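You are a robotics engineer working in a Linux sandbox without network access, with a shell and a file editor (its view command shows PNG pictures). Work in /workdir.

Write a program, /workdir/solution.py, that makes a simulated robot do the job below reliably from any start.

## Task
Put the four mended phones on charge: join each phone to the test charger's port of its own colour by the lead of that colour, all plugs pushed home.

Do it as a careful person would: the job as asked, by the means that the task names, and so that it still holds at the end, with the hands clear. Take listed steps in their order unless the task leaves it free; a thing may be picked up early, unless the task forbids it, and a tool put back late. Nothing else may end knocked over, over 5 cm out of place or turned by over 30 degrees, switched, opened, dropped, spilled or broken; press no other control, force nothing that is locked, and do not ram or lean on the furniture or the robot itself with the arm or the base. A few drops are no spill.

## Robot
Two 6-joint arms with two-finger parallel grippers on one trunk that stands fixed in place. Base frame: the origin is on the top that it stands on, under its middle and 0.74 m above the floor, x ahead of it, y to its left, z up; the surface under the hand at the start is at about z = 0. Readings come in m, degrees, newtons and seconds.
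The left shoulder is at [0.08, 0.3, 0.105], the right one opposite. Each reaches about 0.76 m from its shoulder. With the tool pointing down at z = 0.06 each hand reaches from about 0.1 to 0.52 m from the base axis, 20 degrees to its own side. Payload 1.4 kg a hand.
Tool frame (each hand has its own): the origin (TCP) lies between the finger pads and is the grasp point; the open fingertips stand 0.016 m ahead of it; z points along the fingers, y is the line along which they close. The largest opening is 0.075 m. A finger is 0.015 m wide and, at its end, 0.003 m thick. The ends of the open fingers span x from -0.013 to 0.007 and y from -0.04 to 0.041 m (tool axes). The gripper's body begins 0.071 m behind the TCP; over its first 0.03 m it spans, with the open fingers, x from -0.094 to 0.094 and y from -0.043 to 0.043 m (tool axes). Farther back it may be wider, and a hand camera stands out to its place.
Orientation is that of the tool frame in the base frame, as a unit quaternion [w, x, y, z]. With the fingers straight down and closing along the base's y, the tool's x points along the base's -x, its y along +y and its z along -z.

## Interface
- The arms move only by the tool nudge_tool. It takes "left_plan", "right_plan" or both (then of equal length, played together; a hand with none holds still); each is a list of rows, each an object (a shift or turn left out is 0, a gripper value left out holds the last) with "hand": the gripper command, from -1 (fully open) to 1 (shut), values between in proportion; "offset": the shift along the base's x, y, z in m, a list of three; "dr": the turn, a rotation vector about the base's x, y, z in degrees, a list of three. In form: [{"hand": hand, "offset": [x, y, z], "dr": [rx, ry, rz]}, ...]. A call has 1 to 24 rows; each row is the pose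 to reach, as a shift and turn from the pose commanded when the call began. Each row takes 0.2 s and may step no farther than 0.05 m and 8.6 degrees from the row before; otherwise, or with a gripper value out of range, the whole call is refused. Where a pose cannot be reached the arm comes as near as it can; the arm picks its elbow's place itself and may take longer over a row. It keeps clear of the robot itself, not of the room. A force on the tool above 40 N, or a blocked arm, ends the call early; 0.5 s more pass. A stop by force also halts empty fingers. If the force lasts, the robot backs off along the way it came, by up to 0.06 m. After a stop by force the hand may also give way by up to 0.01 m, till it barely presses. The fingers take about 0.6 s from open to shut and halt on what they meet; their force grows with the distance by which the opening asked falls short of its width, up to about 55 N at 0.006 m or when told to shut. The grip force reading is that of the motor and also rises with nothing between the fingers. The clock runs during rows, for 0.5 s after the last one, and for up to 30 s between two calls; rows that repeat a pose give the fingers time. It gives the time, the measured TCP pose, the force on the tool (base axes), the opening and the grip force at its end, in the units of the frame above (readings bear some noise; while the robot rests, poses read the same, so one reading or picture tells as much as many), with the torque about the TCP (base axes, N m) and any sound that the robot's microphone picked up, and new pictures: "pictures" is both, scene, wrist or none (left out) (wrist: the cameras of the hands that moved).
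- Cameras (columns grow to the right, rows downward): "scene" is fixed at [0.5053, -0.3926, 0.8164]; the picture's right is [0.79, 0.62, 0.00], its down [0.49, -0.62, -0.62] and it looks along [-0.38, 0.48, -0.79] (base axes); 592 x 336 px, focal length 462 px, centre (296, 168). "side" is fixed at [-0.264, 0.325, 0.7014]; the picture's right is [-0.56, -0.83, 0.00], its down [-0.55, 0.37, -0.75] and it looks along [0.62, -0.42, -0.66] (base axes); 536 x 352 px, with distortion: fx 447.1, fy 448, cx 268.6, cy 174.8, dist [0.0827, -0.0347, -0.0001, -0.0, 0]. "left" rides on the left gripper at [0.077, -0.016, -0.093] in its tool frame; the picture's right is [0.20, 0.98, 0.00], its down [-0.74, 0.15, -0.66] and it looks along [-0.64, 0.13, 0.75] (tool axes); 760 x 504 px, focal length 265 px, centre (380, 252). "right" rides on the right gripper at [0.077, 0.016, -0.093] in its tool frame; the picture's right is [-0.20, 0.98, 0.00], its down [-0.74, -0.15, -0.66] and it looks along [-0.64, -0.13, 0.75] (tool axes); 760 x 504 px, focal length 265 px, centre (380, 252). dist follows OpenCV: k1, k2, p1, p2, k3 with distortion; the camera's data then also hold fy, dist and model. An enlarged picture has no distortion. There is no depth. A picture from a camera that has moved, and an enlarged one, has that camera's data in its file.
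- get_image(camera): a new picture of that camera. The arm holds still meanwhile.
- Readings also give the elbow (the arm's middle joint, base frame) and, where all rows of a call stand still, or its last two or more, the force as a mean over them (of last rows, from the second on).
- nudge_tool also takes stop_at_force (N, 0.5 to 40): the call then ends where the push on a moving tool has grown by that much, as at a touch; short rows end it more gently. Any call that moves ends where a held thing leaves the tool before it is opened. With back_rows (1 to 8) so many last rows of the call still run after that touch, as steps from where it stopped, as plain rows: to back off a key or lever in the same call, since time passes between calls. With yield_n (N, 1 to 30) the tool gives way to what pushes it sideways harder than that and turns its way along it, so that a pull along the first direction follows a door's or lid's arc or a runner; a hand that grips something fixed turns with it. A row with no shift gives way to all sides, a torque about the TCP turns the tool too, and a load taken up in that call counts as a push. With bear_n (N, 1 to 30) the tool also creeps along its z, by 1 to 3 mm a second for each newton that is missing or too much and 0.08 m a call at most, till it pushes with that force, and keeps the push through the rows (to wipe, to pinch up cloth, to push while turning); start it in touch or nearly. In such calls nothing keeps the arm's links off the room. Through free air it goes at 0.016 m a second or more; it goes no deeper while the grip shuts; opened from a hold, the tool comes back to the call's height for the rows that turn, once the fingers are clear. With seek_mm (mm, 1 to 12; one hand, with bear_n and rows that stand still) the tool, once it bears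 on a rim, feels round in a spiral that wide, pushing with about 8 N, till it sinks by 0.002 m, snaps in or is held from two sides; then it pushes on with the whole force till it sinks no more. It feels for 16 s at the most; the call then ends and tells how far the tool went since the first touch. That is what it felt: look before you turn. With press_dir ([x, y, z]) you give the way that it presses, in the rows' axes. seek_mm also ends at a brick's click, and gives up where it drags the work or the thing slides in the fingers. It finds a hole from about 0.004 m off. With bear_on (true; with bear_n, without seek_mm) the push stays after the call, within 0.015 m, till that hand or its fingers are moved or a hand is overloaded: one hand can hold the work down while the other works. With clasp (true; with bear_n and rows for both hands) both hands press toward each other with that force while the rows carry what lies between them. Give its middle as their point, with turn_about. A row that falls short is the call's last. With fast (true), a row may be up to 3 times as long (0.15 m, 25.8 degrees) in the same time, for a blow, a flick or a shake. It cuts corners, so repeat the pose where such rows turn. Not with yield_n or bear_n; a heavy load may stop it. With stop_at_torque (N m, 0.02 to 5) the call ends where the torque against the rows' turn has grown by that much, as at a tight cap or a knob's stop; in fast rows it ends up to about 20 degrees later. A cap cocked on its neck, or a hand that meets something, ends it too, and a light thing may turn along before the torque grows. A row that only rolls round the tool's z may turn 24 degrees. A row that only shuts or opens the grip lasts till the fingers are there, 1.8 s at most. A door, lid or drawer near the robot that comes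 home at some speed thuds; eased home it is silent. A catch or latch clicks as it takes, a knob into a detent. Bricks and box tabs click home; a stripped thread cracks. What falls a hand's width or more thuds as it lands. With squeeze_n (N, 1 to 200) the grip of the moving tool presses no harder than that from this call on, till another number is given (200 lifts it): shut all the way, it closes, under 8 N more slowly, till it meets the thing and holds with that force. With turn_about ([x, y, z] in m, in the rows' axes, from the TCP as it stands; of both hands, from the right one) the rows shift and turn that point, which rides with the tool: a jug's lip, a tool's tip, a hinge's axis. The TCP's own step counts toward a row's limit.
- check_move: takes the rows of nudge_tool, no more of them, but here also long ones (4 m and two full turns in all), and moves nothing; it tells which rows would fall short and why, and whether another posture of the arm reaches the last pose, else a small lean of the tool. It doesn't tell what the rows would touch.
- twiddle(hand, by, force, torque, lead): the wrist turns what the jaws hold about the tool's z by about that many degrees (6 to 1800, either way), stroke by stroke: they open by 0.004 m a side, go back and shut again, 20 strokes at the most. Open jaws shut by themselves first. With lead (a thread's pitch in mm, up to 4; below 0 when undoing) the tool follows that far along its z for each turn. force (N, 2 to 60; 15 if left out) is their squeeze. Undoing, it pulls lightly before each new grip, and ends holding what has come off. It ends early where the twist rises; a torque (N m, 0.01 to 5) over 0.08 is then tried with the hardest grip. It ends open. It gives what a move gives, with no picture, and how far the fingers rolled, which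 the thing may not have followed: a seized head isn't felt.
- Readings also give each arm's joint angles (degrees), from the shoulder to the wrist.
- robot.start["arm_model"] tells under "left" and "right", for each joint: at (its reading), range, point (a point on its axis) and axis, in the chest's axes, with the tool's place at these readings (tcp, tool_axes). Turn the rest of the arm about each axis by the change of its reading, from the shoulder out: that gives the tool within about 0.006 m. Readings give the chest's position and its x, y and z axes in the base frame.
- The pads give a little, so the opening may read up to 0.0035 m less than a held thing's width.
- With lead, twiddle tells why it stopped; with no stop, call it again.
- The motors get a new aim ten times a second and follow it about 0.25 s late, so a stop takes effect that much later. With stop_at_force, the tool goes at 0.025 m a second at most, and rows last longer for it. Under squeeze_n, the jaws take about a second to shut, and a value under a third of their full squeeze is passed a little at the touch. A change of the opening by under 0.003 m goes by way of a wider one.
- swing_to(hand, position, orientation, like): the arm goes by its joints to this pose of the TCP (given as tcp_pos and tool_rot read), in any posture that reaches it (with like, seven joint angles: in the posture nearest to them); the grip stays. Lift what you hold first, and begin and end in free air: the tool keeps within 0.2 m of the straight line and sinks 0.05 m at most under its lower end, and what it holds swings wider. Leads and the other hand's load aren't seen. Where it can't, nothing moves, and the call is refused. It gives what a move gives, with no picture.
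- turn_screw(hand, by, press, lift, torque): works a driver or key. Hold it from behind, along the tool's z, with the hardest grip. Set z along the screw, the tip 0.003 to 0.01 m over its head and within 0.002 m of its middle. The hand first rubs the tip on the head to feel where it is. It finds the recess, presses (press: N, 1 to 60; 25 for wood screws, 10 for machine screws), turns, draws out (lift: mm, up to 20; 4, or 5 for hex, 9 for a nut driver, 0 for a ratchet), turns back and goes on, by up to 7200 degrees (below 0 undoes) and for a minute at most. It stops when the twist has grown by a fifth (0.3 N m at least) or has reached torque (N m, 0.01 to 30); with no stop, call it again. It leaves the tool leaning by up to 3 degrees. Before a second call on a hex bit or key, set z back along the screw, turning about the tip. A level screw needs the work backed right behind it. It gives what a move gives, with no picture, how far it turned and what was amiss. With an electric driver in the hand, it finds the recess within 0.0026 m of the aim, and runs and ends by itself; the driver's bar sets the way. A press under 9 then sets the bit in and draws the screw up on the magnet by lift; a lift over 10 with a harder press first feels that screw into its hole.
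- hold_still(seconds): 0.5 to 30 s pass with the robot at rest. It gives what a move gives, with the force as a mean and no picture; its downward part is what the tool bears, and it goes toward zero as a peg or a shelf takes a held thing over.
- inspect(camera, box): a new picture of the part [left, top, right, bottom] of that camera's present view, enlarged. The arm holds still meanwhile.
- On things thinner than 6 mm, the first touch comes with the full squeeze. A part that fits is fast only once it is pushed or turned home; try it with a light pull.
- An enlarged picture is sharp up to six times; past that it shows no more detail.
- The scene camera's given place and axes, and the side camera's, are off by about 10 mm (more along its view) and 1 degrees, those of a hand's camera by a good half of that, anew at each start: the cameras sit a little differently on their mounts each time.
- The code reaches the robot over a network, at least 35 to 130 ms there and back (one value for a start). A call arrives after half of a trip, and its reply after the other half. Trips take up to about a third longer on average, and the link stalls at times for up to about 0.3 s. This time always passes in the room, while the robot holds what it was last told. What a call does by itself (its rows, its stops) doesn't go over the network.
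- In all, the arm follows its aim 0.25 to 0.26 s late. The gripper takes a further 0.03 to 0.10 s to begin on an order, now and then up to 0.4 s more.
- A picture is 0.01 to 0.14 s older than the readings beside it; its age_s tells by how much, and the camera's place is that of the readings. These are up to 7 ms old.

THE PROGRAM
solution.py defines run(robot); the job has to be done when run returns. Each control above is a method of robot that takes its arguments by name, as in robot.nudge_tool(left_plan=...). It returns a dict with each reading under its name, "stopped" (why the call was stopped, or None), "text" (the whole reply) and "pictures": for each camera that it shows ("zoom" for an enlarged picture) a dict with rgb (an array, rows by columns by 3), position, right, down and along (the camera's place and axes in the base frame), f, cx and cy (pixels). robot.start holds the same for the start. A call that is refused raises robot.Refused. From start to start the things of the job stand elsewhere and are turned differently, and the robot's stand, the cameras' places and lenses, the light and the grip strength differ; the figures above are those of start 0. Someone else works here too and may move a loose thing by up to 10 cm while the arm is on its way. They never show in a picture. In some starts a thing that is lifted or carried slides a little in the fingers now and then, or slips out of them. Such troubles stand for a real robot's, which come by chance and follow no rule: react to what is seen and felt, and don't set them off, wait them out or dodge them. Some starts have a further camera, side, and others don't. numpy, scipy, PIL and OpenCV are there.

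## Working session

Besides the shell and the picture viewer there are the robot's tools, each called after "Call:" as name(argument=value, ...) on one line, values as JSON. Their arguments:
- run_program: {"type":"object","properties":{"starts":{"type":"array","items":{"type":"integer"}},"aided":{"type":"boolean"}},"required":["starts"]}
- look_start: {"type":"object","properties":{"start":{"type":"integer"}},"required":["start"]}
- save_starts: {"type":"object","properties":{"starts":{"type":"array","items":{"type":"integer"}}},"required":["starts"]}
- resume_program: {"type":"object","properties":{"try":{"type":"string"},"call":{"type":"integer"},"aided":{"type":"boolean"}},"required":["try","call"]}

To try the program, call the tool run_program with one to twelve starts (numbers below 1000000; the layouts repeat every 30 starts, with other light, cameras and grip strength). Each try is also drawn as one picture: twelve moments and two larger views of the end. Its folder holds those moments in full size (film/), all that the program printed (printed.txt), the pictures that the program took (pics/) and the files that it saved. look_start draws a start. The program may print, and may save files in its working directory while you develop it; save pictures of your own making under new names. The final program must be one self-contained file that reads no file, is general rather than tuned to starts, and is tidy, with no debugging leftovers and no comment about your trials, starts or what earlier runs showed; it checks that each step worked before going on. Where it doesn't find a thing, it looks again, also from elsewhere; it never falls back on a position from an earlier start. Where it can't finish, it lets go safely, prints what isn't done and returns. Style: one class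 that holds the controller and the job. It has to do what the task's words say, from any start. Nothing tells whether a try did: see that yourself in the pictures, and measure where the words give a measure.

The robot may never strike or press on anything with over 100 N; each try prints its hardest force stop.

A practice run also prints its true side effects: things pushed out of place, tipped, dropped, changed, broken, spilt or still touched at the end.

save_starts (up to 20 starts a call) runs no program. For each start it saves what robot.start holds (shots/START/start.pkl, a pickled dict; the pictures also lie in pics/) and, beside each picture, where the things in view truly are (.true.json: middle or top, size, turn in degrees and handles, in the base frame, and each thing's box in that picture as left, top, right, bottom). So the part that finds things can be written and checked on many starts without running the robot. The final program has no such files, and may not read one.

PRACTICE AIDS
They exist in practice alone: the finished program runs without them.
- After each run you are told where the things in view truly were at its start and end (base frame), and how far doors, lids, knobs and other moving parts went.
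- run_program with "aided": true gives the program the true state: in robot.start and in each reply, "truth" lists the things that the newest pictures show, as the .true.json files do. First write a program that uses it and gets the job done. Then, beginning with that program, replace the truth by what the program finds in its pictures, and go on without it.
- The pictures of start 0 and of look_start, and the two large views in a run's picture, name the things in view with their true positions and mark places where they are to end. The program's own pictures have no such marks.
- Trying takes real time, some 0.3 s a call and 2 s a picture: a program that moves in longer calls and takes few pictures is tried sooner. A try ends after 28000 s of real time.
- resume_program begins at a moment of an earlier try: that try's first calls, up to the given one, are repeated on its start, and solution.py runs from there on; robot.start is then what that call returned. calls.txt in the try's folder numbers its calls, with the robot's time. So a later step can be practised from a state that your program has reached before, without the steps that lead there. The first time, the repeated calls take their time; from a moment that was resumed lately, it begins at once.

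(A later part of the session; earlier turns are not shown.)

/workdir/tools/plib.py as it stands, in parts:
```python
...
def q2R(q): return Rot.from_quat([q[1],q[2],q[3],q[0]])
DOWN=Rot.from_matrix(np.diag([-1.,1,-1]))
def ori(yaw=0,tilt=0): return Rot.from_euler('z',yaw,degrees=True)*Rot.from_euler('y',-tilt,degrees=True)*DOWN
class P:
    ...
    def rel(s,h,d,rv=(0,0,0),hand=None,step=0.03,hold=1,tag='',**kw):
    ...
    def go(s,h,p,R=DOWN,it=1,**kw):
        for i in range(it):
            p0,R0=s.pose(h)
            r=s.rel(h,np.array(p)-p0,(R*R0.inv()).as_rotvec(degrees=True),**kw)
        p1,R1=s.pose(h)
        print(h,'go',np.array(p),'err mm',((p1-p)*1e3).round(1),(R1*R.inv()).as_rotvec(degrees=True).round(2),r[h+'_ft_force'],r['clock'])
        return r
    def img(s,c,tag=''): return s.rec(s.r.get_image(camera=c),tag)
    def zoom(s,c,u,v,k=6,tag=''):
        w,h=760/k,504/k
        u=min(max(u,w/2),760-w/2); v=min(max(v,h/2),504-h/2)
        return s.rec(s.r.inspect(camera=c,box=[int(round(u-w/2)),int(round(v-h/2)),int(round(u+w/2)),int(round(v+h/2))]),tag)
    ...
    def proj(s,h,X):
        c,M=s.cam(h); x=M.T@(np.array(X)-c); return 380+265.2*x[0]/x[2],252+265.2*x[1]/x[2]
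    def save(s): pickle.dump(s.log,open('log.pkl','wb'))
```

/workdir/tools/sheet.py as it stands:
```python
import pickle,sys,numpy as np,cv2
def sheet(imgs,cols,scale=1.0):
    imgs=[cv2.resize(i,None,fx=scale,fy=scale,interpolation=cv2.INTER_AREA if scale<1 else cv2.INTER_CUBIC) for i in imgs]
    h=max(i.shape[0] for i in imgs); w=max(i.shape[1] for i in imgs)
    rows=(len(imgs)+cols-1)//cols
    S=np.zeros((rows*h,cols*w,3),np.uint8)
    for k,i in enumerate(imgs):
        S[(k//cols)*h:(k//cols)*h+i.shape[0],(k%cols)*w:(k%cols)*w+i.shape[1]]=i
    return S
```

```bash
cd /workdir; d=$(ls -d runs/* | tail -1); cat $d/printed.txt; ls $d/pics | grep png
```

```text
left go [0.33 0.2  0.11] err mm [-2.3 -1.  -1.2] [-0.46  1.26 -0.92] [6.8, -0.9, 2.0] 1.6
left go [0.34 0.08 0.07] err mm [-0.2  1.1  0.3] [ 0.46 -0.34  0.46] [-6.3, 5.4, -1.5] 4.4
0 1 0 [ 1.4 -0.1  0.2] [0. 0. 0.] [-6.9, 5.8, -1.9] [34.1, 27.3, 0.0, 83.0, 69.7, 90.6, 34.7]
0 1 1 [ 2.6 -0.8  0.5] [ 0.   -0.12  0.11] [-6.8, 4.7, -2.6] [34.1, 27.5, 0.0, 82.7, 69.7, 90.6, 34.7]
0 1 2 [ 3.3 -0.8  0.1] [-0.11 -0.12  0.11] [-7.5, 3.9, -3.1] [34.1, 27.6, 0.0, 82.5, 69.7, 90.6, 34.7]
0 1 3 [ 4.5 -1.4  0.2] [-0.11 -0.23  0.11] [-7.9, 5.3, -2.0] [34.0, 27.8, 0.0, 82.2, 69.7, 90.6, 34.7]
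0 1 4 [ 6.4 -2.6  0.4] [-0.23 -0.35  0.23] [-6.3, 4.5, -2.3] [34.0, 28.1, 0.0, 81.7, 69.7, 90.6, 34.7]
0 1 5 [ 6.6 -2.6  0.5] [-0.23 -0.35  0.23] [-7.4, 4.3, -2.0] [34.0, 28.1, 0.0, 81.6, 69.7, 90.6, 34.7]
0 1 6 [ 8.  -3.7  0.5] [-0.34 -0.58  0.23] [-7.1, 4.4, -2.4] [34.0, 28.4, 0.0, 81.2, 69.8, 90.6, 34.7]
0 1 7 [ 8.8 -3.7 -0.3] [-0.34 -0.46  0.23] [-7.2, 4.7, -1.7] [34.0, 28.6, 0.0, 81.0, 69.8, 90.6, 34.7]
0 1 8 [ 9.6 -4.1 -0.3] [-0.34 -0.58  0.23] [-7.8, 4.8, -1.8] [34.0, 28.8, 0.0, 80.8, 69.8, 90.6, 34.7]
0 1 9 [11.4 -5.7 -0.3] [-0.46 -0.69  0.23] [-7.8, 4.5, -2.0] [34.0, 29.2, 0.0, 80.2, 69.8, 90.6, 34.7]
0 -1 0 [0.  0.1 0.1] [0. 0. 0.] [-3.7, 1.8, -0.5] [34.0, 29.1, 0.0, 80.2, 69.8, 90.6, 34.7]
0 -1 1 [0.1 0.1 0.1] [0. 0. 0.] [-3.7, 2.3, -0.9] [34.0, 29.1, 0.0, 80.2, 69.8, 90.6, 34.7]
0 -1 2 [0.1 0.1 0.1] [0. 0. 0.] [-0.8, 0.7, 0.6] [34.0, 29.1, 0.0, 80.3, 69.7, 90.6, 34.7]
0 -1 3 [0.  0.1 0.1] [0. 0. 0.] [-0.2, 0.5, 0.3] [34.0, 29.1, 0.0, 80.3, 69.7, 90.6, 34.7]
0 -1 4 [-0.2 -0.1  0.1] [ 0.   -0.11  0.  ] [1.7, -1.1, 1.6] [34.0, 29.1, 0.0, 80.3, 69.7, 90.6, 34.7]
0 -1 5 [-0.2  0.   0. ] [ 0.   -0.11  0.  ] [3.3, -3.3, 2.1] [34.0, 29.1, 0.0, 80.3, 69.7, 90.6, 34.7]
0 -1 6 [-0.7 -0.1 -0.5] [0. 0. 0.] [4.1, -2.9, 2.9] [34.1, 29.1, 0.0, 80.4, 69.7, 90.6, 34.7]
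0 -1 7 [-2.3  0.5 -1.5] [ 0.11  0.34 -0.11] [4.0, -2.7, 1.3] [34.1, 29.0, 0.0, 80.8, 69.7, 90.5, 34.7]
0 -1 8 [-3.3  1.1 -3.3] [ 0.34  0.57 -0.11] [5.1, -4.0, 0.7] [34.1, 29.0, 0.0, 81.2, 69.5, 90.5, 34.7]
0 -1 9 [-4.7  1.7 -5. ] [ 0.46  0.69 -0.11] [5.3, -4.0, 0.7] [34.2, 29.0, 0.0, 81.7, 69.4, 90.5, 34.7]
1 1 0 [ 0.1  0.2 -0.1] [0. 0. 0.] [5.9, -3.1, 1.3] [34.1, 29.0, 0.0, 81.7, 69.3, 90.5, 34.7]
1 1 1 [-0.3  1.5 -1. ] [0.11 0.23 0.12] [5.1, -3.6, 2.1] [34.0, 29.0, 0.0, 82.0, 69.2, 90.5, 34.7]
1 1 2 [ 0.   1.5 -1. ] [0.11 0.11 0.12] [5.0, -3.3, 0.6] [34.0, 29.0, 0.0, 82.0, 69.2, 90.5, 34.7]
1 1 3 [ 0.1  1.8 -1.1] [-0.    0.11  0.23] [5.6, -4.2, 1.2] [33.9, 29.0, 0.0, 82.0, 69.2, 90.5, 34.7]
1 1 4 [-0.5  2.6 -1.8] [0.11 0.34 0.23] [6.9, -4.8, 2.2] [33.9, 28.9, 0.0, 82.3, 69.2, 90.5, 34.7]
1 1 5 [-0.6  3.  -2. ] [0.23 0.46 0.23] [6.4, -5.4, 1.7] [33.8, 28.9, 0.0, 82.3, 69.2, 90.5, 34.7]
1 1 6 [-1.7  4.1 -3.5] [0.34 0.69 0.35] [6.5, -5.8, 1.1] [33.8, 28.9, 0.0, 82.7, 69.1, 90.5, 34.6]
1 1 7 [-1.4  4.9 -4. ] [0.45 0.69 0.46] [5.9, -6.7, 1.0] [33.6, 28.9, 0.0, 82.9, 69.0, 90.5, 34.6]
1 1 8 [-1.6  6.7 -3.8] [0.45 0.69 0.69] [6.8, -5.0, 1.6] [33.4, 28.6, 0.0, 83.3, 68.9, 90.5, 34.6]
1 1 9 [-1.1  7.  -4. ] [0.34 0.69 0.69] [6.3, -5.5, 1.1] [33.4, 28.6, 0.0, 83.3, 68.8, 90.5, 34.6]
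1 -1 0 [0.  0.1 0.1] [0. 0. 0.] [5.7, -4.9, -0.9] [33.3, 28.6, 0.0, 83.3, 68.7, 90.5, 34.6]
1 -1 1 [-0.1  0.   0.1] [0. 0. 0.] [4.8, -3.2, -0.5] [33.4, 28.6, 0.0, 83.3, 68.7, 90.5, 34.6]
1 -1 2 [-0.1 -0.1  0.1] [0. 0. 0.] [3.5, -2.6, 0.5] [33.4, 28.6, 0.0, 83.3, 68.8, 90.5, 34.6]
1 -1 3 [-0.5 -0.5  0.1] [ 0.   -0.11 -0.12] [3.2, -1.7, -0.5] [33.4, 28.6, 0.0, 83.3, 68.8, 90.5, 34.7]
1 -1 4 [-0.7 -1.1  0. ] [ 0.   -0.11 -0.12] [2.3, -2.0, -0.1] [33.6, 28.6, 0.0, 83.3, 68.7, 90.5, 34.7]
1 -1 5 [-0.9 -1.5  0.1] [ 0.   -0.11 -0.12] [1.8, -0.2, -0.4] [33.6, 28.6, 0.0, 83.3, 68.8, 90.5, 34.7]
1 -1 6 [-0.9 -1.6  0.2] [ 0.   -0.11 -0.23] [2.0, -0.8, -1.2] [33.6, 28.6, 0.0, 83.3, 68.8, 90.5, 34.7]
1 -1 7 [-1.3 -1.7  0. ] [ 0.   -0.11 -0.23] [0.7, 0.5, -1.2] [33.7, 28.6, 0.0, 83.3, 68.8, 90.5, 34.7]
1 -1 8 [-1.3 -1.7  0.1] [ 0.   -0.11 -0.23] [0.2, 0.7, -2.1] [33.7, 28.6, 0.0, 83.3, 68.8, 90.5, 34.7]
1 -1 9 [-1.3 -1.9  0.1] [ 0.   -0.11 -0.23] [-0.3, 1.1, -2.8] [33.7, 28.6, 0.0, 83.2, 68.8, 90.5, 34.7]
2 1 0 [0.  0.  0.2] [0. 0. 0.] [-2.7, 2.8, -2.1] [33.7, 28.6, 0.0, 83.2, 68.8, 90.5, 34.7]
2 1 1 [ 0.  -0.1  0.3] [-0.11 -0.    0.  ] [-1.1, 2.2, -2.8] [33.7, 28.6, 0.0, 83.2, 68.8, 90.5, 34.7]
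2 1 2 [-0.1 -0.3  0.4] [-0.11 -0.    0.  ] [-0.7, 2.3, -3.3] [33.8, 28.6, 0.0, 83.2, 68.8, 90.5, 34.7]
2 1 3 [ 0.  -0.5  0.7] [-0.11 -0.    0.  ] [-1.9, 3.0, -2.6] [33.8, 28.6, 0.0, 83.2, 68.9, 90.5, 34.7]
2 1 4 [ 1.1 -1.9  2.8] [-0.23 -0.34 -0.12] [-2.0, 2.9, -3.5] [33.9, 28.6, 0.0, 82.6, 69.0, 90.5, 34.7]
2 1 5 [ 0.7 -1.9  4.5] [-0.23 -0.23 -0.23] [-2.6, 2.7, -3.3] [33.9, 28.6, 0.0, 82.2, 69.5, 90.5, 34.7]
2 1 6 [ 0.8 -1.9  5.8] [-0.23 -0.23 -0.23] [-2.0, 2.9, -3.2] [33.9, 28.6, 0.0, 82.0, 69.8, 90.5, 34.7]
2 1 7 [ 0.9 -2.   6.6] [-0.23 -0.23 -0.23] [-1.9, 3.3, -2.4] [33.9, 28.6, 0.0, 81.8, 70.0, 90.5, 34.7]
2 1 8 [ 1.2 -2.1  7.8] [-0.23 -0.23 -0.23] [-2.0, 2.8, -3.3] [33.9, 28.6, 0.0, 81.5, 70.3, 90.5, 34.7]
2 1 9 [ 1.2 -2.1  8.1] [-0.23 -0.23 -0.23] [-1.8, 2.2, -3.5] [33.9, 28.6, 0.0, 81.4, 70.4, 90.5, 34.7]
2 -1 0 [0.  0.  0.1] [0. 0. 0.] [-2.2, 2.4, -3.3] [33.9, 28.6, 0.0, 81.4, 70.4, 90.5, 34.7]
2 -1 1 [ 0.1 -0.3  0.2] [ 0.   -0.11 -0.  ] [-2.1, 1.1, -2.9] [33.9, 28.5, 0.0, 81.4, 70.3, 90.5, 34.7]
2 -1 2 [ 0.2 -0.4  0.2] [ 0.   -0.11 -0.  ] [-0.1, 1.2, -0.8] [33.9, 28.5, 0.0, 81.4, 70.3, 90.5, 34.7]
2 -1 3 [ 0.2 -0.4  0.2] [ 0.   -0.11 -0.  ] [0.2, -0.3, -0.8] [33.9, 28.5, 0.0, 81.4, 70.3, 90.5, 34.7]
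2 -1 4 [ 0.2 -0.5  0.2] [ 0.   -0.11 -0.  ] [0.9, 1.5, 0.6] [33.9, 28.5, 0.0, 81.4, 70.3, 90.5, 34.7]
2 -1 5 [-0.1 -0.7  0.1] [ 0.   -0.11 -0.  ] [1.6, -0.2, 0.1] [34.0, 28.5, 0.0, 81.4, 70.3, 90.5, 34.7]
2 -1 6 [ 0.1 -0.8  0. ] [-0.11 -0.23 -0.  ] [1.4, -0.4, 0.6] [34.0, 28.5, 0.0, 81.4, 70.2, 90.5, 34.7]
2 -1 7 [ 0.6 -1.1  0. ] [-0.23 -0.23 -0.  ] [1.7, -0.9, 0.6] [34.0, 28.5, 0.0, 81.4, 70.0, 90.5, 34.7]
2 -1 8 [ 1.6 -1.9 -0.2] [-0.23 -0.46 -0.  ] [2.6, -1.1, 2.3] [34.0, 28.5, 0.0, 81.5, 69.8, 90.5, 34.7]
2 -1 9 [ 2.2 -2.2 -0.3] [-0.34 -0.69 -0.  ] [3.8, -1.8, 2.0] [34.0, 28.5, 0.0, 81.5, 69.5, 90.5, 34.7]
left go [0.33 0.06 0.06] err mm [ 0.7  0.2 -0.7] [ 0.23 -0.46 -0.11] [2.0, -1.8, 1.5] 54.7
left go [0.32 0.1  0.06] err mm [ 1.7 -0.1 -0.8] [-0.05 -0.07  0.22] [4.9, -4.5, 1.0] 57.7
left go [0.34 0.2  0.05] err mm [ 0.  -1.   3.3] [-0.21 -0.54 -0.63] [1.4, -2.4, 1.7] 60.5
left go [0.3  0.2  0.06] err mm [-2.1  5.8 -6.1] [-0.03 -0.58  0.87] [-5.7, 3.0, -1.7] 62.7
left go [0.277 0.201 0.045] err mm [0.4 0.  1.5] [-0.14 -0.08  0.04] [6.6, -1.2, 1.4] 64.7
left go [0.312 0.264 0.045] err mm [ 1.  -1.6  0. ] [-0.28 -0.16 -0.43] [-5.4, 0.7, -1.8] 67.3
left go [0.312 0.264 0.05 ] err mm [ 3.9 -0.8  1. ] [-0.26 -0.9   0.64] [5.3, 0.4, 1.4] 71.8
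000_left.png
000_right.png
000_scene.png
000_side.png
075_left.png
076_zoom.png
077_zoom.png
078_zoom.png
082_left.png
083_zoom.png
086_left.png
087_zoom.png
092_left.png
093_zoom.png
096_left.png
097_zoom.png
101_left.png
102_zoom.png
103_zoom.png
```

```bash
cd /workdir; cat > tools/show.py <<'E'
#!/usr/bin/env python3
"""show.py RUN out cols scale name..."""
import sys,glob; sys.path.insert(0,'/workdir/tools')
from sheet import *
run,out,cols,scale=sys.argv[1:5]
d=sorted(glob.glob(f'/workdir/runs/{run}*'))[-1]
ims=[]
for n in sys.argv[5:]:
    for f in sorted(glob.glob(f'{d}/pics/{n}*.png')) or sorted(glob.glob(f'{d}/{n}*.png')) or sorted(glob.glob(f'{d}/{n}*.jpg')):
        im=cv2.imread(f); cv2.putText(im,f.split('/')[-1][:-4],(5,22),0,0.7,(255,255,255),2); ims.append(im)
cv2.imwrite(f'/workdir/scratch/{out}.png',sheet(ims,int(cols),float(scale)))
E
chmod +x tools/show.py; tools/show.py 005 a 2 1 075 077 083 087 093 097 102 103
```

```text
(no output)
```

View /workdir/scratch/a.png

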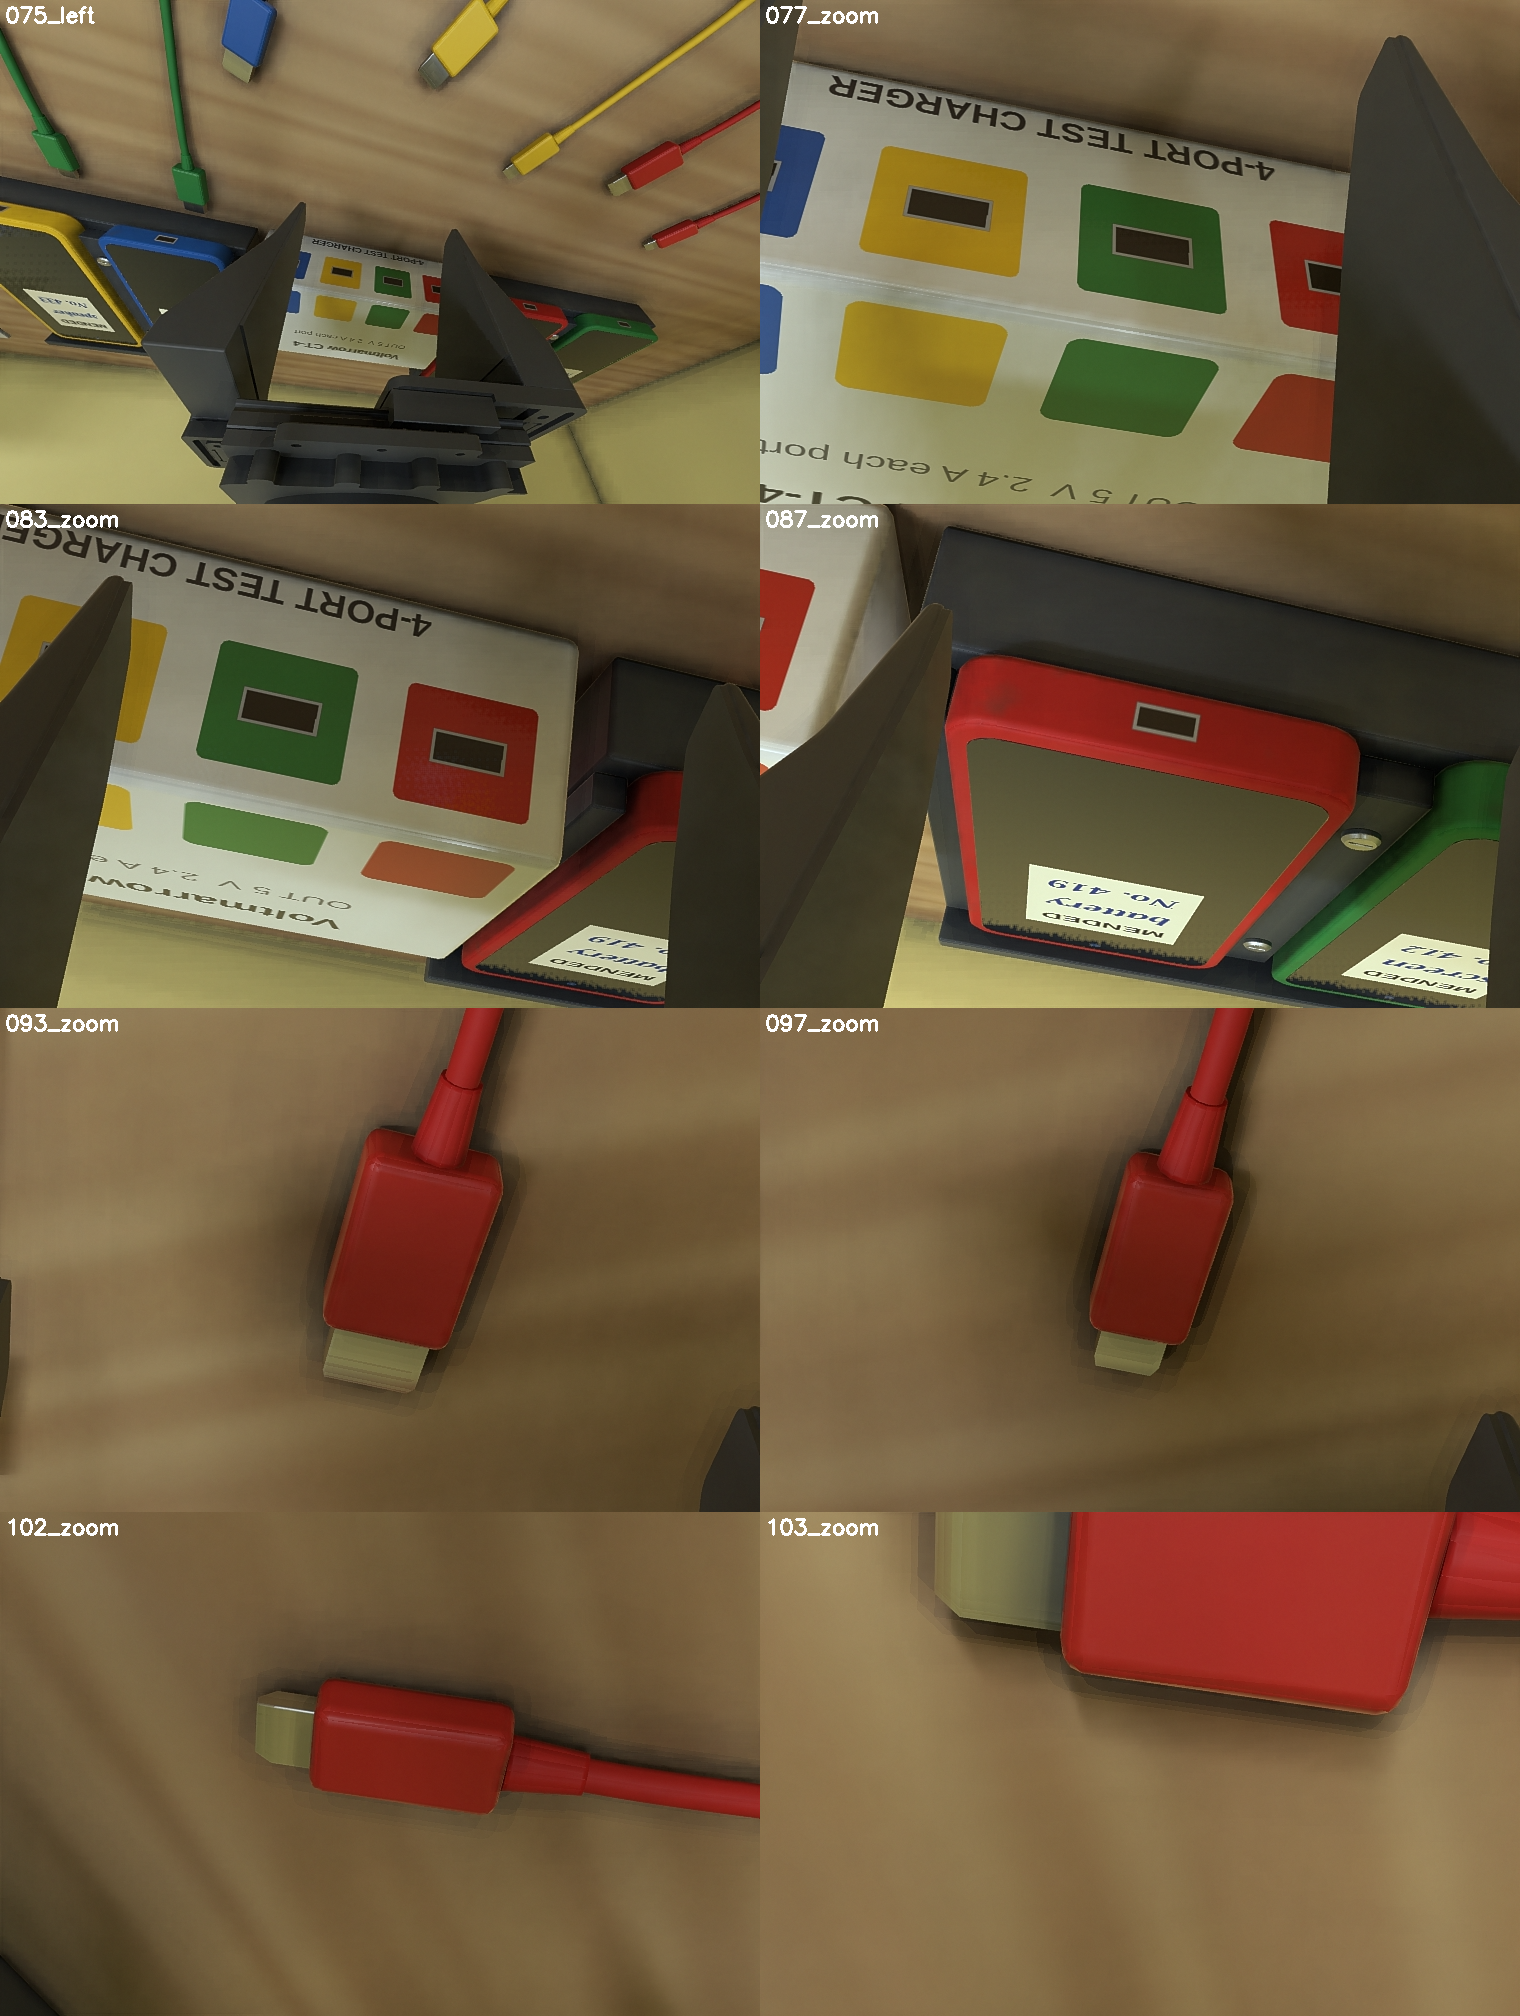

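```bash
cd /workdir; cat >> tools/plib.py <<'E'
class Kin:
    IDX=[0,1,3,4,5,6]
    def __init__(s,start,h):
        m=start['arm_model'][h]; I=s.IDX
        s.q0=np.radians(np.array(m['at'])[I]); s.pt=np.array(m['point'])[I]+np.array(start['chest position'])
        ax=np.array(m['axis'])[I]; s.ax=ax/np.linalg.norm(ax,axis=1)[:,None]
        s.tcp=np.array(m['tcp'])+np.array(start['chest position']); s.R0=Rot.from_matrix(np.array(m['tool_axes']).T).as_matrix()
        s.rng=np.radians(np.array(m['range'])[I])
    def fk(s,q,jac=False):
        R=np.eye(3); t=np.zeros(3); A=[];Pp=[]
        for i in range(6):
            A.append(R@s.ax[i]); Pp.append(R@s.pt[i]+t)
            Ri=cv2.Rodrigues(s.ax[i]*(q[i]-s.q0[i]))[0]
            t=t+R@(s.pt[i]-Ri@s.pt[i]); R=R@Ri
        p=R@s.tcp+t; Rt=R@s.R0
        if not jac: return p,Rt
        A=np.array(A); J=np.vstack([np.cross(A,p-np.array(Pp)).T,A.T])
        return p,Rt,J
    def ik(s,p,R,q):
        q=np.array(q,float)
        for i in range(50):
            p1,R1,J=s.fk(q,True)
            e=np.r_[p-p1,cv2.Rodrigues(R@R1.T)[0].ravel()]
            if np.abs(e).max()<1e-7: break
            d=np.linalg.solve(J.T@J+1e-6*np.eye(6),J.T@e); q+=d*min(1,0.3/np.abs(d).max())
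        return q
E
python3 - <<'E'
import sys; sys.path.insert(0,'tools')
from plib import *
st=pickle.load(open('shots/0/start.pkl','rb')); log=pickle.load(open('runs/005_start0/log.pkl','rb'))
K=Kin(st,'left'); h='left'
rs=[r for r in log if 'left_tcp_pos' in r]
errs=[]
for r in rs:
    q=np.radians(np.array(r['left_joint angles'])[K.IDX]); p,R=K.fk(q)
    errs.append(np.r_[(p-r['left_tcp_pos'])*1e3,(Rot.from_matrix(R)*q2R(r['left_tool_rot']).inv()).as_rotvec(degrees=True)])
print(np.abs(errs).max(0),np.std(errs,0))
# commanded pose
pc=np.array(st['left_tcp_pos']); Rc=q2R(st['left_tool_rot']); last=st
T=[([0.33,0.2,0.11]),[0.34,0.08,0.07],[0.34,0.08,0.07]]
rows=[]
for i,r in enumerate(rs[:63]):
    if i<3:
        pc=pc+np.array(T[i])-last['left_tcp_pos']; Rc=(DOWN*q2R(last['left_tool_rot']).inv())*Rc
    else:
        k=(i-3)//10; d=np.zeros(3); d[k//2]=0.001*(1-2*(k%2)); pc=pc+d
    q=K.ik(np.array(r['left_tcp_pos']),q2R(r['left_tool_rot']).as_matrix(),K.q0); qc=K.ik(pc,Rc.as_matrix(),q)
    J=K.fk(q,True)[2]; tau=-J.T@np.r_[r['left_ft_force'],r['left_ft_torque']]
    rows.append(np.r_[qc-q,tau,q]); last=r
rows=np.array(rows)
for j in range(6):
    a=np.polyfit(rows[:,j],rows[:,6+j],1)
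    print(j,'kp',a[0].round(1),'off',np.degrees(-a[1]/a[0]).round(2),'res',np.std(np.polyval(a,rows[:,j])-rows[:,6+j]).round(3),'range deg',np.degrees([rows[:,j].min(),rows[:,j].max()]).round(2),'tau',rows[:,6+j].min().round(2),rows[:,6+j].max().round(2))
print(np.c_[np.degrees(rows[:,:6]),np.degrees(np.diff(rows[:,12:],axis=0,prepend=rows[:1,12:]))].round(2)[::2])
E
```

```text
[0.6919 0.4626 0.578  0.113  0.149  0.1472] [0.2085 0.1995 0.2086 0.0476 0.0631 0.0636]
0 kp 36.1 off -0.09 res 0.178 range deg [-0.63  0.49] tau -0.6 0.56
1 kp -28.8 off -0.79 res 0.622 range deg [-1.77  1.23] tau -1.37 1.14
2 kp 112.1 off -0.16 res 0.751 range deg [-1.7   1.18] tau -3.01 2.68
3 kp -50.2 off -0.22 res 1.215 range deg [-0.8   0.91] tau -2.25 1.94
4 kp -13.3 off -0.03 res 0.153 range deg [-0.04  0.81] tau -0.33 0.43
5 kp 15.4 off -0.05 res 0.144 range deg [-0.72  0.93] tau -0.32 0.33
[[ 0.   -0.64  0.28 -0.71  0.81  0.93  0.    0.    0.    0.    0.    0.  ]
 [-0.09  1.18 -1.17 -0.67  0.04  0.37  0.01  1.23 -0.99 -0.18  0.09  0.47]
 [-0.15  1.08 -0.9  -0.75 -0.02  0.19  0.    0.21 -0.4   0.1   0.06  0.12]
 [-0.22  1.18 -1.09 -0.49  0.01  0.13  0.    0.21 -0.36  0.05  0.06  0.  ]
 [-0.33  1.18 -1.02 -0.42  0.03 -0.1  -0.02  0.04 -0.08  0.04 -0.   -0.02]
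 [-0.43  1.14 -1.13 -0.11  0.06 -0.2  -0.09  0.27 -0.2   0.03 -0.07 -0.09]
 [-0.63  1.02 -0.92  0.06  0.02 -0.39  0.03  0.4  -0.63  0.06 -0.03  0.03]
 [-0.45  0.62 -0.29 -0.18  0.03 -0.22 -0.01  0.02 -0.03  0.01 -0.   -0.01]
 [-0.3   0.25  0.28 -0.37  0.03 -0.07  0.01 -0.02  0.03 -0.01  0.    0.01]
 [-0.2  -0.02  0.68 -0.41 -0.04  0.04 -0.01 -0.01  0.04 -0.03 -0.   -0.01]
 [-0.09 -0.42  0.88 -0.64  0.13  0.26  0.03 -0.    0.29  0.06 -0.1  -0.09]
 [-0.01 -0.76  0.51 -0.42  0.04  0.33  0.05 -0.14  0.63 -0.32  0.03  0.05]
 [-0.07 -1.03  0.66 -0.54  0.08  0.15 -0.15  0.02  0.22  0.02 -0.03 -0.03]
 [-0.22 -1.16  0.85 -0.45  0.1  -0.11 -0.09 -0.09  0.16 -0.13 -0.09  0.02]
 [-0.38 -1.56  1.18 -0.79  0.1  -0.27 -0.03  0.09 -0.07  0.14  0.03 -0.03]
 [-0.46 -1.77  0.99 -0.71  0.04 -0.58 -0.09  0.02  0.08 -0.04  0.1   0.02]
 [-0.37 -1.73  0.92 -0.62  0.13 -0.72 -0.12  0.    0.04 -0.11 -0.09 -0.12]
 [-0.13 -1.46  0.54 -0.51  0.13 -0.48  0.02 -0.01  0.01 -0.   -0.    0.02]
 [-0.02 -1.11  0.04 -0.26  0.07 -0.25  0.12 -0.11  0.14 -0.13  0.06  0.  ]
 [ 0.07 -0.9  -0.27 -0.16  0.08 -0.16  0.06  0.01 -0.04  0.03 -0.    0.06]
 [ 0.25 -0.61 -0.73  0.01  0.08  0.13  0.04 -0.06  0.13 -0.07 -0.    0.04]
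 [ 0.46 -0.37 -1.06  0.11  0.08  0.34  0.02  0.03 -0.04  0.01 -0.    0.02]
 [ 0.49 -0.36 -1.46  0.56  0.18  0.37 -0.03 -0.05  0.06 -0.07 -0.09 -0.03]
 [ 0.44 -0.45 -1.7   0.88  0.18  0.33  0.02  0.03 -0.12  0.09 -0.    0.02]
 [ 0.3  -0.47 -1.22  0.67  0.14  0.41  0.02 -0.02 -0.34  0.45 -0.06 -0.1 ]
 [ 0.3  -0.5  -1.14  0.63  0.14  0.41  0.    0.01 -0.2   0.19 -0.    0.  ]
 [ 0.31 -0.57 -1.15  0.71  0.14  0.42  0.   -0.01 -0.06  0.06  0.    0.  ]
 [ 0.26 -0.49 -0.74  0.32  0.08  0.37  0.06 -0.04  0.02 -0.07  0.06  0.05]
 [ 0.25 -0.48 -0.3  -0.13  0.08  0.36  0.    0.    0.    0.    0.    0.  ]
 [ 0.19 -0.42  0.04 -0.53  0.08  0.3   0.05 -0.03  0.07 -0.04 -0.    0.05]
 [ 0.25 -0.34  0.37 -0.72  0.2   0.37 -0.04  0.07 -0.11 -0.03 -0.09 -0.04]
 [ 0.18 -0.31  0.79 -0.73  0.04  0.3   0.   -0.1   0.13 -0.29  0.03  0.  ]]
```

```bash
cd /workdir; python3 - <<'E'
import sys; sys.path.insert(0,'tools')
from sheet import *
ims=[]
for s in range(30):
    st=pickle.load(open(f'shots/{s}/start.pkl','rb'))
    for h in ('left','right'):
        im=st['pictures'][h]['rgb'][:330,:,::-1].copy()
        cv2.putText(im,str(s),(5,35),0,1.3,(0,0,255),3)
        ims.append(im)
cv2.imwrite('scratch/a.png',sheet(ims,6,0.42))
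E
```

```text
(no output)
```

View /workdir/scratch/a.png

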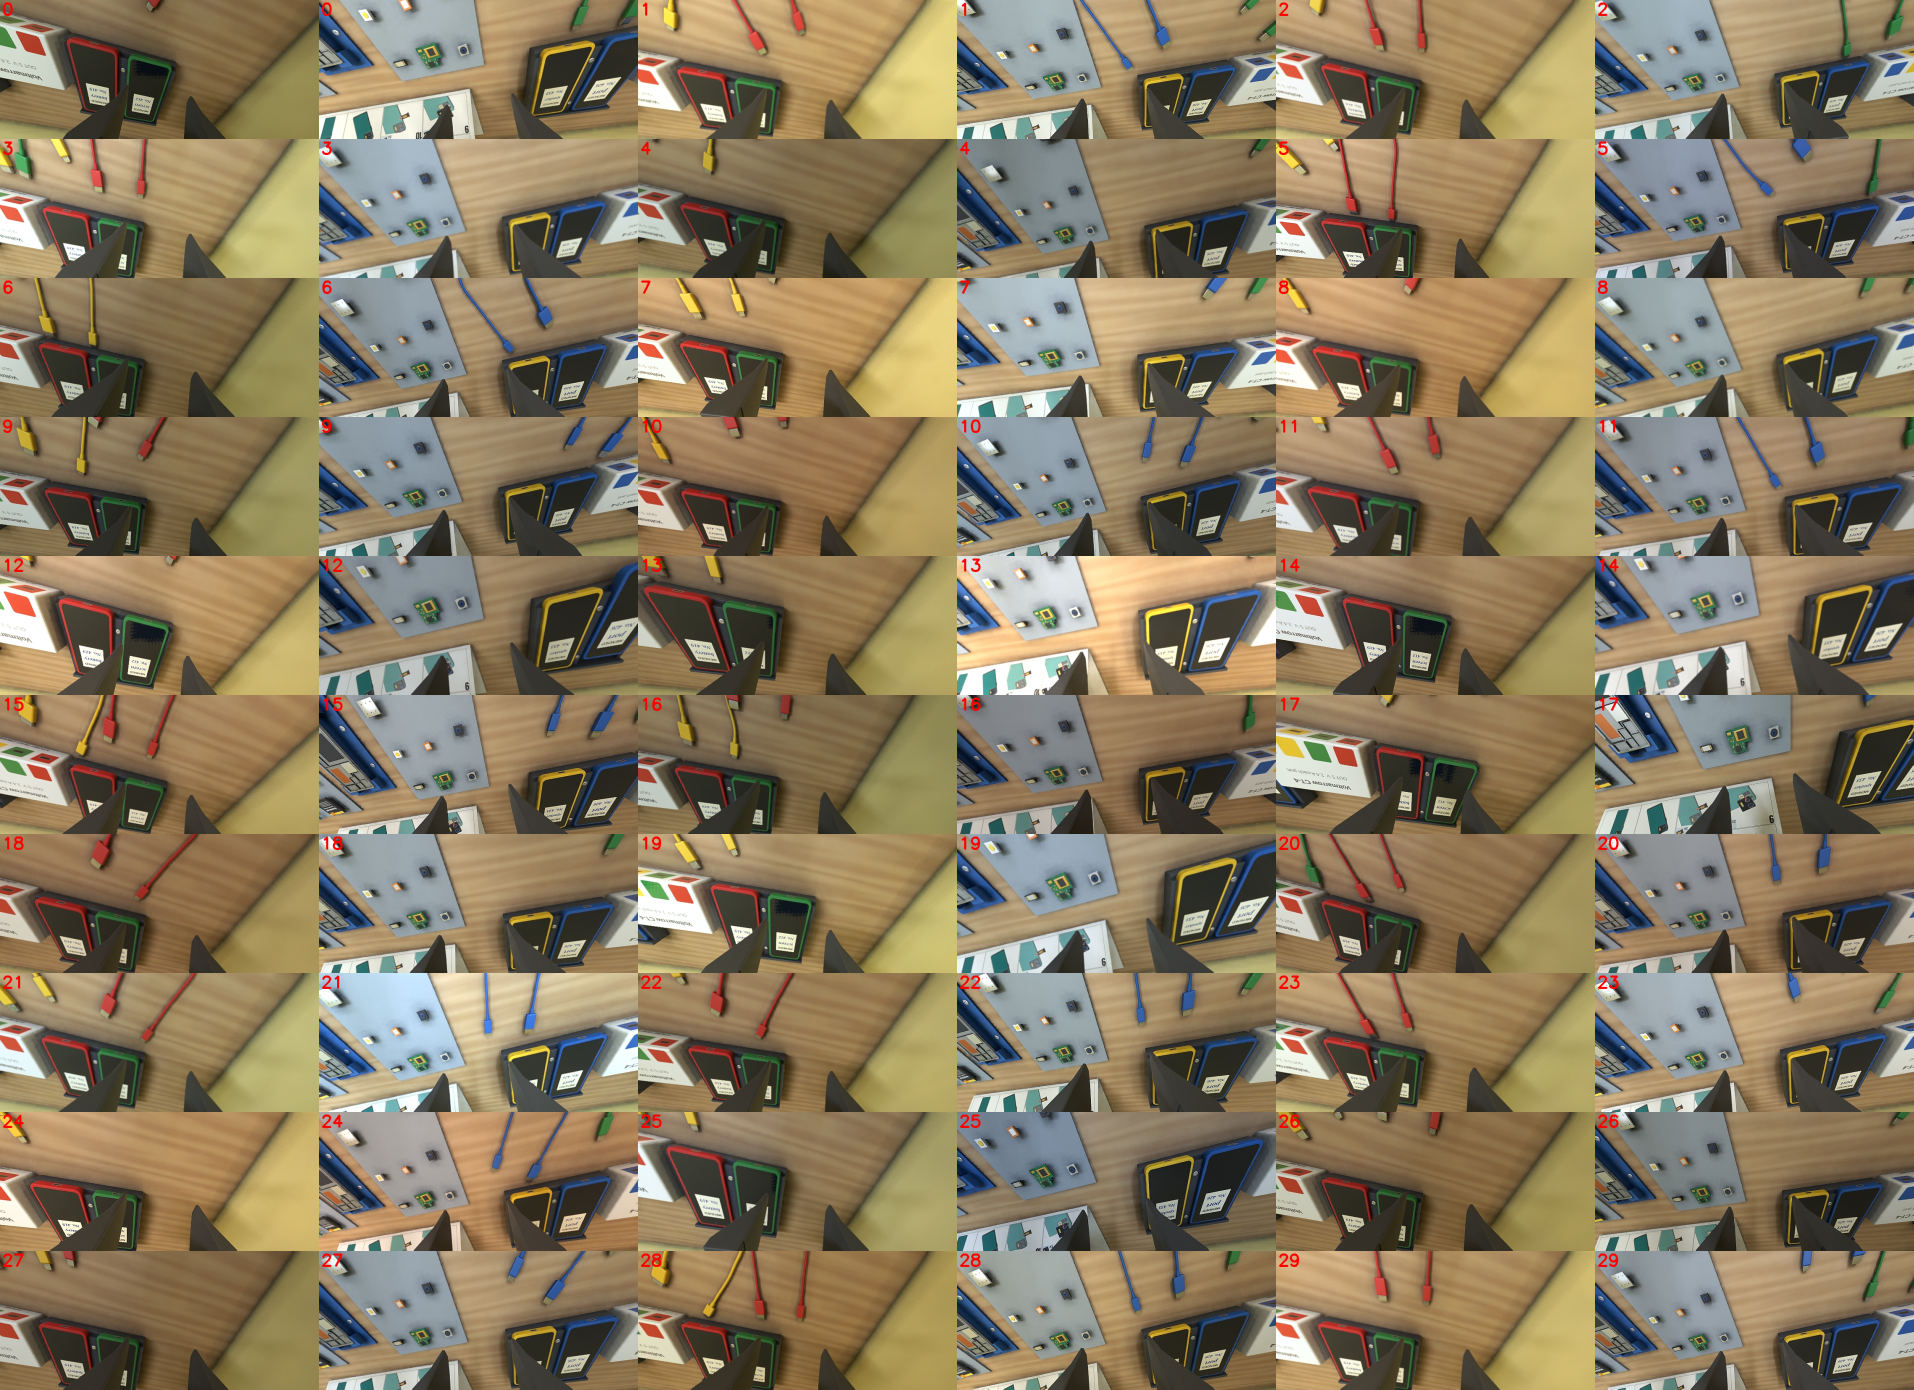

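```bash
cd /workdir; python3 - <<'E'
import sys; sys.path.insert(0,'tools')
from plib import *
import json
out={}
for s in range(30):
    st=pickle.load(open(f'shots/{s}/start.pkl','rb'))
    for h in ('left','right'):
        im=st['pictures'][h]['rgb']
        hsv=cv2.cvtColor(cv2.GaussianBlur(im,(0,0),0.7).astype(np.float32)/255,cv2.COLOR_RGB2HSV)
        reg=(slice(5,100),slice(480,580)) if h=='left' else (slice(5,150),slice(420,500))
        w=hsv[reg].reshape(-1,3)
        line=f"{s:2d} {h[0]} wood {np.median(im[reg].reshape(-1,3),0).astype(int)} H{np.percentile(w[:,0],[5,95]).round()} S{np.percentile(w[:,1],[5,95]).round(2)}"
        for c,(a,b) in dict(r=(345,375),y=(40,62),g=(85,160),b=(200,240)).items():
            H=hsv[...,0].copy(); H[H<20]+=360
            m=(H>a)&(H<b)&(hsv[...,1]>(0.5 if c!='y' else 0.62))&(hsv[...,2]>0.15)
            m[:,600 if h=='left' else 760:]=0; m[260:]=0
            if h=='right': m[:,:400]=0
            m=cv2.erode(m.astype(np.uint8),np.ones((5,5)))>0
            if m.sum()>30: line+=f" {c}:{np.median(im[m],0).astype(int)}H{np.median(H[m]):.0f}S{np.median(hsv[...,1][m]):.2f}"
        if s%2==1 or s==12: print(line)
E
```

```text
 1 l wood [196 161 105] H[35. 38.] S[0.44 0.49] r:[220  72  58]H364S0.74 y:[254 235  72]H53S0.72 g:[ 54 122  57]H124S0.55
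 1 r wood [176 150 112] H[ 34. 217.] S[0.33 0.69] y:[196 162  40]H47S0.78 g:[ 54 122  61]H126S0.55 b:[ 52  89 146]H216S0.69
 3 l wood [179 155 111] H[37. 41.] S[0.35 0.42] r:[214  72  67]H363S0.70 y:[170 136  29]H46S0.83 g:[ 64 147  82]H131S0.55
 3 r wood [188 164 127] H[35. 38.] S[0.29 0.35] y:[206 176  52]H49S0.75 b:[ 45  89 160]H217S0.71
 5 l wood [174 141  98] H[32. 36.] S[0.41 0.47] r:[191  58  53]H362S0.74 y:[255 223  76]H49S0.70 g:[39 92 43]H123S0.56
 5 r wood [155 131 105] H[ 30. 220.] S[0.29 0.65] y:[174 145  38]H46S0.78 g:[ 43 100  56]H133S0.57 b:[ 46  80 146]H220S0.69
 7 l wood [196 155  99] H[33. 36.] S[0.47 0.52] r:[213  66  51]H365S0.77 y:[255 222  86]H48S0.67 g:[ 49 106  46]H117S0.56
 7 r wood [201 171 128] H[35. 37.] S[0.34 0.39] y:[214 176  47]H47S0.78 g:[ 67 144  76]H127S0.54 b:[ 57 102 170]H217S0.67
 9 l wood [138 116  80] H[35. 39.] S[0.39 0.46] r:[149  48  41]H364S0.74 y:[191 164  47]H48S0.75 g:[32 79 37]H128S0.59
 9 r wood [153 131  99] H[33. 38.] S[0.32 0.38] y:[169 143  39]H48S0.77 b:[ 39  77 140]H218S0.72
11 l wood [157 128  91] H[31. 35.] S[0.39 0.45] r:[176  56  50]H362S0.72 y:[239 208  86]H48S0.64 g:[43 97 48]H127S0.56
11 r wood [164 137 106] H[31. 34.] S[0.33 0.37] y:[185 152  40]H46S0.78 g:[41 94 48]H127S0.56 b:[ 41  81 147]H218S0.71
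12 l wood [186 151 103] H[33. 35.] S[0.41 0.47] r:[225  74  60]H367S0.75 y:[255 229  92]H50S0.64 g:[ 61 136  68]H126S0.54
12 r wood [152 127  94] H[33. 36.] S[0.35 0.4 ] y:[177 147  37]H47S0.79 b:[24 51 90]H216S0.73
13 l wood [150 121  80] H[33. 37.] S[0.45 0.5 ] r:[160  44  39]H363S0.75 y:[200 167  52]H46S0.74 g:[ 44 102  49]H126S0.56
13 r wood [237 191 136] H[28. 49.] S[0.21 0.68] y:[255 242  72]H55S0.72 b:[ 62 111 185]H216S0.65
15 l wood [169 135  93] H[31. 34.] S[0.42 0.49] r:[178  52  43]H364S0.77 y:[222 181  52]H45S0.77 g:[ 45 100  48]H121S0.55
15 r wood [172 143 104] H[32. 35.] S[0.37 0.42] y:[175 139  32]H45S0.81 b:[ 42  77 135]H217S0.68
17 l wood [154 127  88] H[33. 37.] S[0.4  0.47] r:[170  54  42]H365S0.77 y:[229 194  51]H48S0.78 g:[ 69 133  65]H117S0.51 b:[17 41 73]H215S0.73
17 r wood [127 129  99] H[ 34. 199.] S[0.07 0.43] y:[174 145  36]H47S0.80 b:[18 41 75]H216S0.76
19 l wood [174 148 101] H[36. 40.] S[0.39 0.46] r:[207  69  57]H365S0.74 y:[246 216  76]H49S0.69 g:[ 56 132  67]H128S0.57 b:[25 51 90]H215S0.71
19 r wood [166 145 111] H[34. 39.] S[0.29 0.35] y:[204 174  48]H48S0.76 b:[ 32  70 126]H217S0.75
21 l wood [166 144 102] H[37. 41.] S[0.36 0.42] r:[184  60  55]H363S0.71 y:[232 209  67]H51S0.71 g:[ 43 104  52]H129S0.58
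21 r wood [214 196 158] H[38. 43.] S[0.23 0.29] y:[235 209  56]H51S0.75 b:[ 56 112 205]H218S0.73
23 l wood [162 132  88] H[34. 38.] S[0.43 0.48] r:[184  57  49]H363S0.74 g:[ 44 102  48]H124S0.56
23 r wood [181 152 116] H[ 32. 218.] S[0.32 0.64] y:[201 165  43]H46S0.78 g:[ 58 126  66]H127S0.54 b:[ 45  87 153]H217S0.69
25 l wood [140 117  85] H[33. 37.] S[0.37 0.44] r:[173  52  50]H361S0.71 y:[226 194  72]H47S0.68 g:[ 46 108  59]H133S0.57
25 r wood [135 119  93] H[ 30. 210.] S[0.09 0.71] y:[180 157  47]H49S0.74 b:[ 31  68 135]H218S0.76
27 l wood [127 101  68] H[32. 36.] S[0.44 0.5 ] r:[155  49  39]H364S0.77 y:[194 162  57]H46S0.71 g:[35 82 38]H124S0.57
27 r wood [166 141 108] H[ 32. 219.] S[0.29 0.64] y:[187 155  40]H47S0.79 b:[ 45  85 152]H217S0.70
29 l wood [172 140  94] H[33. 37.] S[0.42 0.49] r:[201  64  54]H364S0.75 g:[ 47 104  48]H121S0.56
29 r wood [177 149 113] H[32. 35.] S[0.3  0.39] y:[195 161  37]H47S0.80 g:[ 53 115  62]H128S0.55 b:[ 45  81 145]H218S0.69
```

```bash
cd /workdir; cat > scratch/p3.py <<'E'
def run(robot):
    p=P(robot)
    ports=[[0.385,y,0.031] for y in (0.275,0.187,0.108,0.076,0.044,0.012,-0.067,-0.155)]
    def look(h,pos,R,idx):
        p.go(h,pos,R,it=2)
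        p.img(h,'wide')
        for i in idx: p.zoom(h,*p.proj(h,ports[i]),k=5,tag=f'port{i}')
    h='left'
    p.go(h,[0.33,0.2,0.11],ori(0,20),hand=1)
    look(h,[0.35,0.14,0.10],ori(0,10),[0,1,2,3,4,5,6])
    look(h,[0.35,0.22,0.075],ori(0,20),[0,1,2,3])
    look(h,[0.35,0.05,0.08],ori(0,20),[1,2,3,4,5,6,7])
    look(h,[0.33,0.05,0.06],ori(-25,25),[2,3,4,5,6,7])
    # finger tips at several openings
    p.go(h,[0.33,0.25,0.10],ori(0,0))
    for g in (-1,0,0.55,0.7,1):
        r=p.rel(h,[0,0,0],hand=g,hold=4); print(g,r['left_grip_width'],r['left_grip_force'])
        p.img(h,'fing')
        if g>-1: p.zoom(h,380,225,k=6,tag='fing')
        else: p.zoom(h,380,225,k=4,tag='fing')
    p.save()
E
cat tools/plib.py scratch/p3.py > solution.py
```

```text
(no output)
```

Call:
run_program(starts=[0])

```text
start 0: the program ran to its end; ended at 27 s after 53 calls; force stops 0; side effects: none; picture: runs/006_start0/film.png
truly, at the start (base frame, m): green lead middle [0.271, -0.092, 0.002]; wide green plug middle [0.36, -0.061, 0.004], turned -93.0 degrees; narrow green plug middle [0.356, -0.133, 0.004], turned -93.0 degrees; red lead middle [0.219, 0.275, 0.002]; wide red plug middle [0.277, 0.201, 0.004], turned -119.0 degrees; narrow red plug middle [0.312, 0.264, 0.004], turned -119.0 degrees; blue lead middle [0.177, -0.024, 0.003]; wide blue plug middle [0.271, -0.019, 0.004], turned -110.0 degrees; narrow blue plug middle [0.248, -0.085, 0.004], turned -109.0 degrees; yellow lead middle [0.194, 0.145, 0.002]; wide yellow plug middle [0.252, 0.071, 0.004], turned -120.0 degrees; narrow yellow plug middle [0.287, 0.134, 0.004], turned -120.0 degrees; green phone middle [0.459, 0.275, 0.031], turned -90.0 degrees; large camera middle [0.365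, -0.309, 0.016], turned -86.0 degrees; logic board middle [0.365, -0.365, 0.015], turned -86.0 degrees; red phone middle [0.459, 0.187, 0.031], turned -90.0 degrees
truly, at the end (base frame, m): green lead middle [0.271, -0.092, 0.002]; wide green plug middle [0.36, -0.061, 0.004], turned -93.0 degrees; narrow green plug middle [0.356, -0.133, 0.004], turned -93.0 degrees; red lead middle [0.219, 0.275, 0.002]; wide red plug middle [0.277, 0.201, 0.004], turned -119.0 degrees; narrow red plug middle [0.312, 0.264, 0.004], turned -119.0 degrees; blue lead middle [0.177, -0.024, 0.003]; wide blue plug middle [0.271, -0.019, 0.004], turned -110.0 degrees; narrow blue plug middle [0.248, -0.085, 0.004], turned -109.0 degrees; yellow lead middle [0.194, 0.145, 0.002]; wide yellow plug middle [0.252, 0.071, 0.004], turned -120.0 degrees; narrow yellow plug middle [0.287, 0.134, 0.004], turned -120.0 degrees; large camera middle [0.365, -0.309, 0.016], turned -86.0 degrees; logic board middle [0.365, -0.365, 0.015], turned -86.0 degrees; small camera middle [0.289, -0.309, 0.016], turned -90.0 degrees; green phone middle [0.459, 0.275, 0.031], turned -90.0 degrees
left go [0.33 0.2  0.11] err mm [-3.7 -1.8  1.2] [-0.37  1.36 -1.23] [4.9, -0.8, 2.5] 1.6
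left go [0.35 0.14 0.1 ] err mm [0.2 0.7 0.5] [0.06 0.02 0.58] [-5.5, 4.6, -3.3] 4.0
left go [0.35  0.22  0.075] err mm [ 1.2 -1.2  0.9] [-0.37 -0.28 -0.53] [4.8, -3.7, 1.9] 7.2
left go [0.35 0.05 0.08] err mm [0.8 1.8 0.6] [ 0.39 -0.04  0.42] [-4.2, 5.7, -3.4] 10.7
left go [0.33 0.05 0.06] err mm [ 1.4 -0.8  1.5] [-0.1  -0.55 -0.19] [5.2, -3.8, 0.7] 14.1
left go [0.33 0.25 0.1 ] err mm [-5.9 -1.3  3.2] [-0.46 -1.72 -0.34] [-5.9, 0.5, -2.2] 17.1
-1 0.0752 0.1
0 0.0378 0.1
0.55 0.0168 0.1
0.7 0.011 0.0
1 0.0 42.3
```

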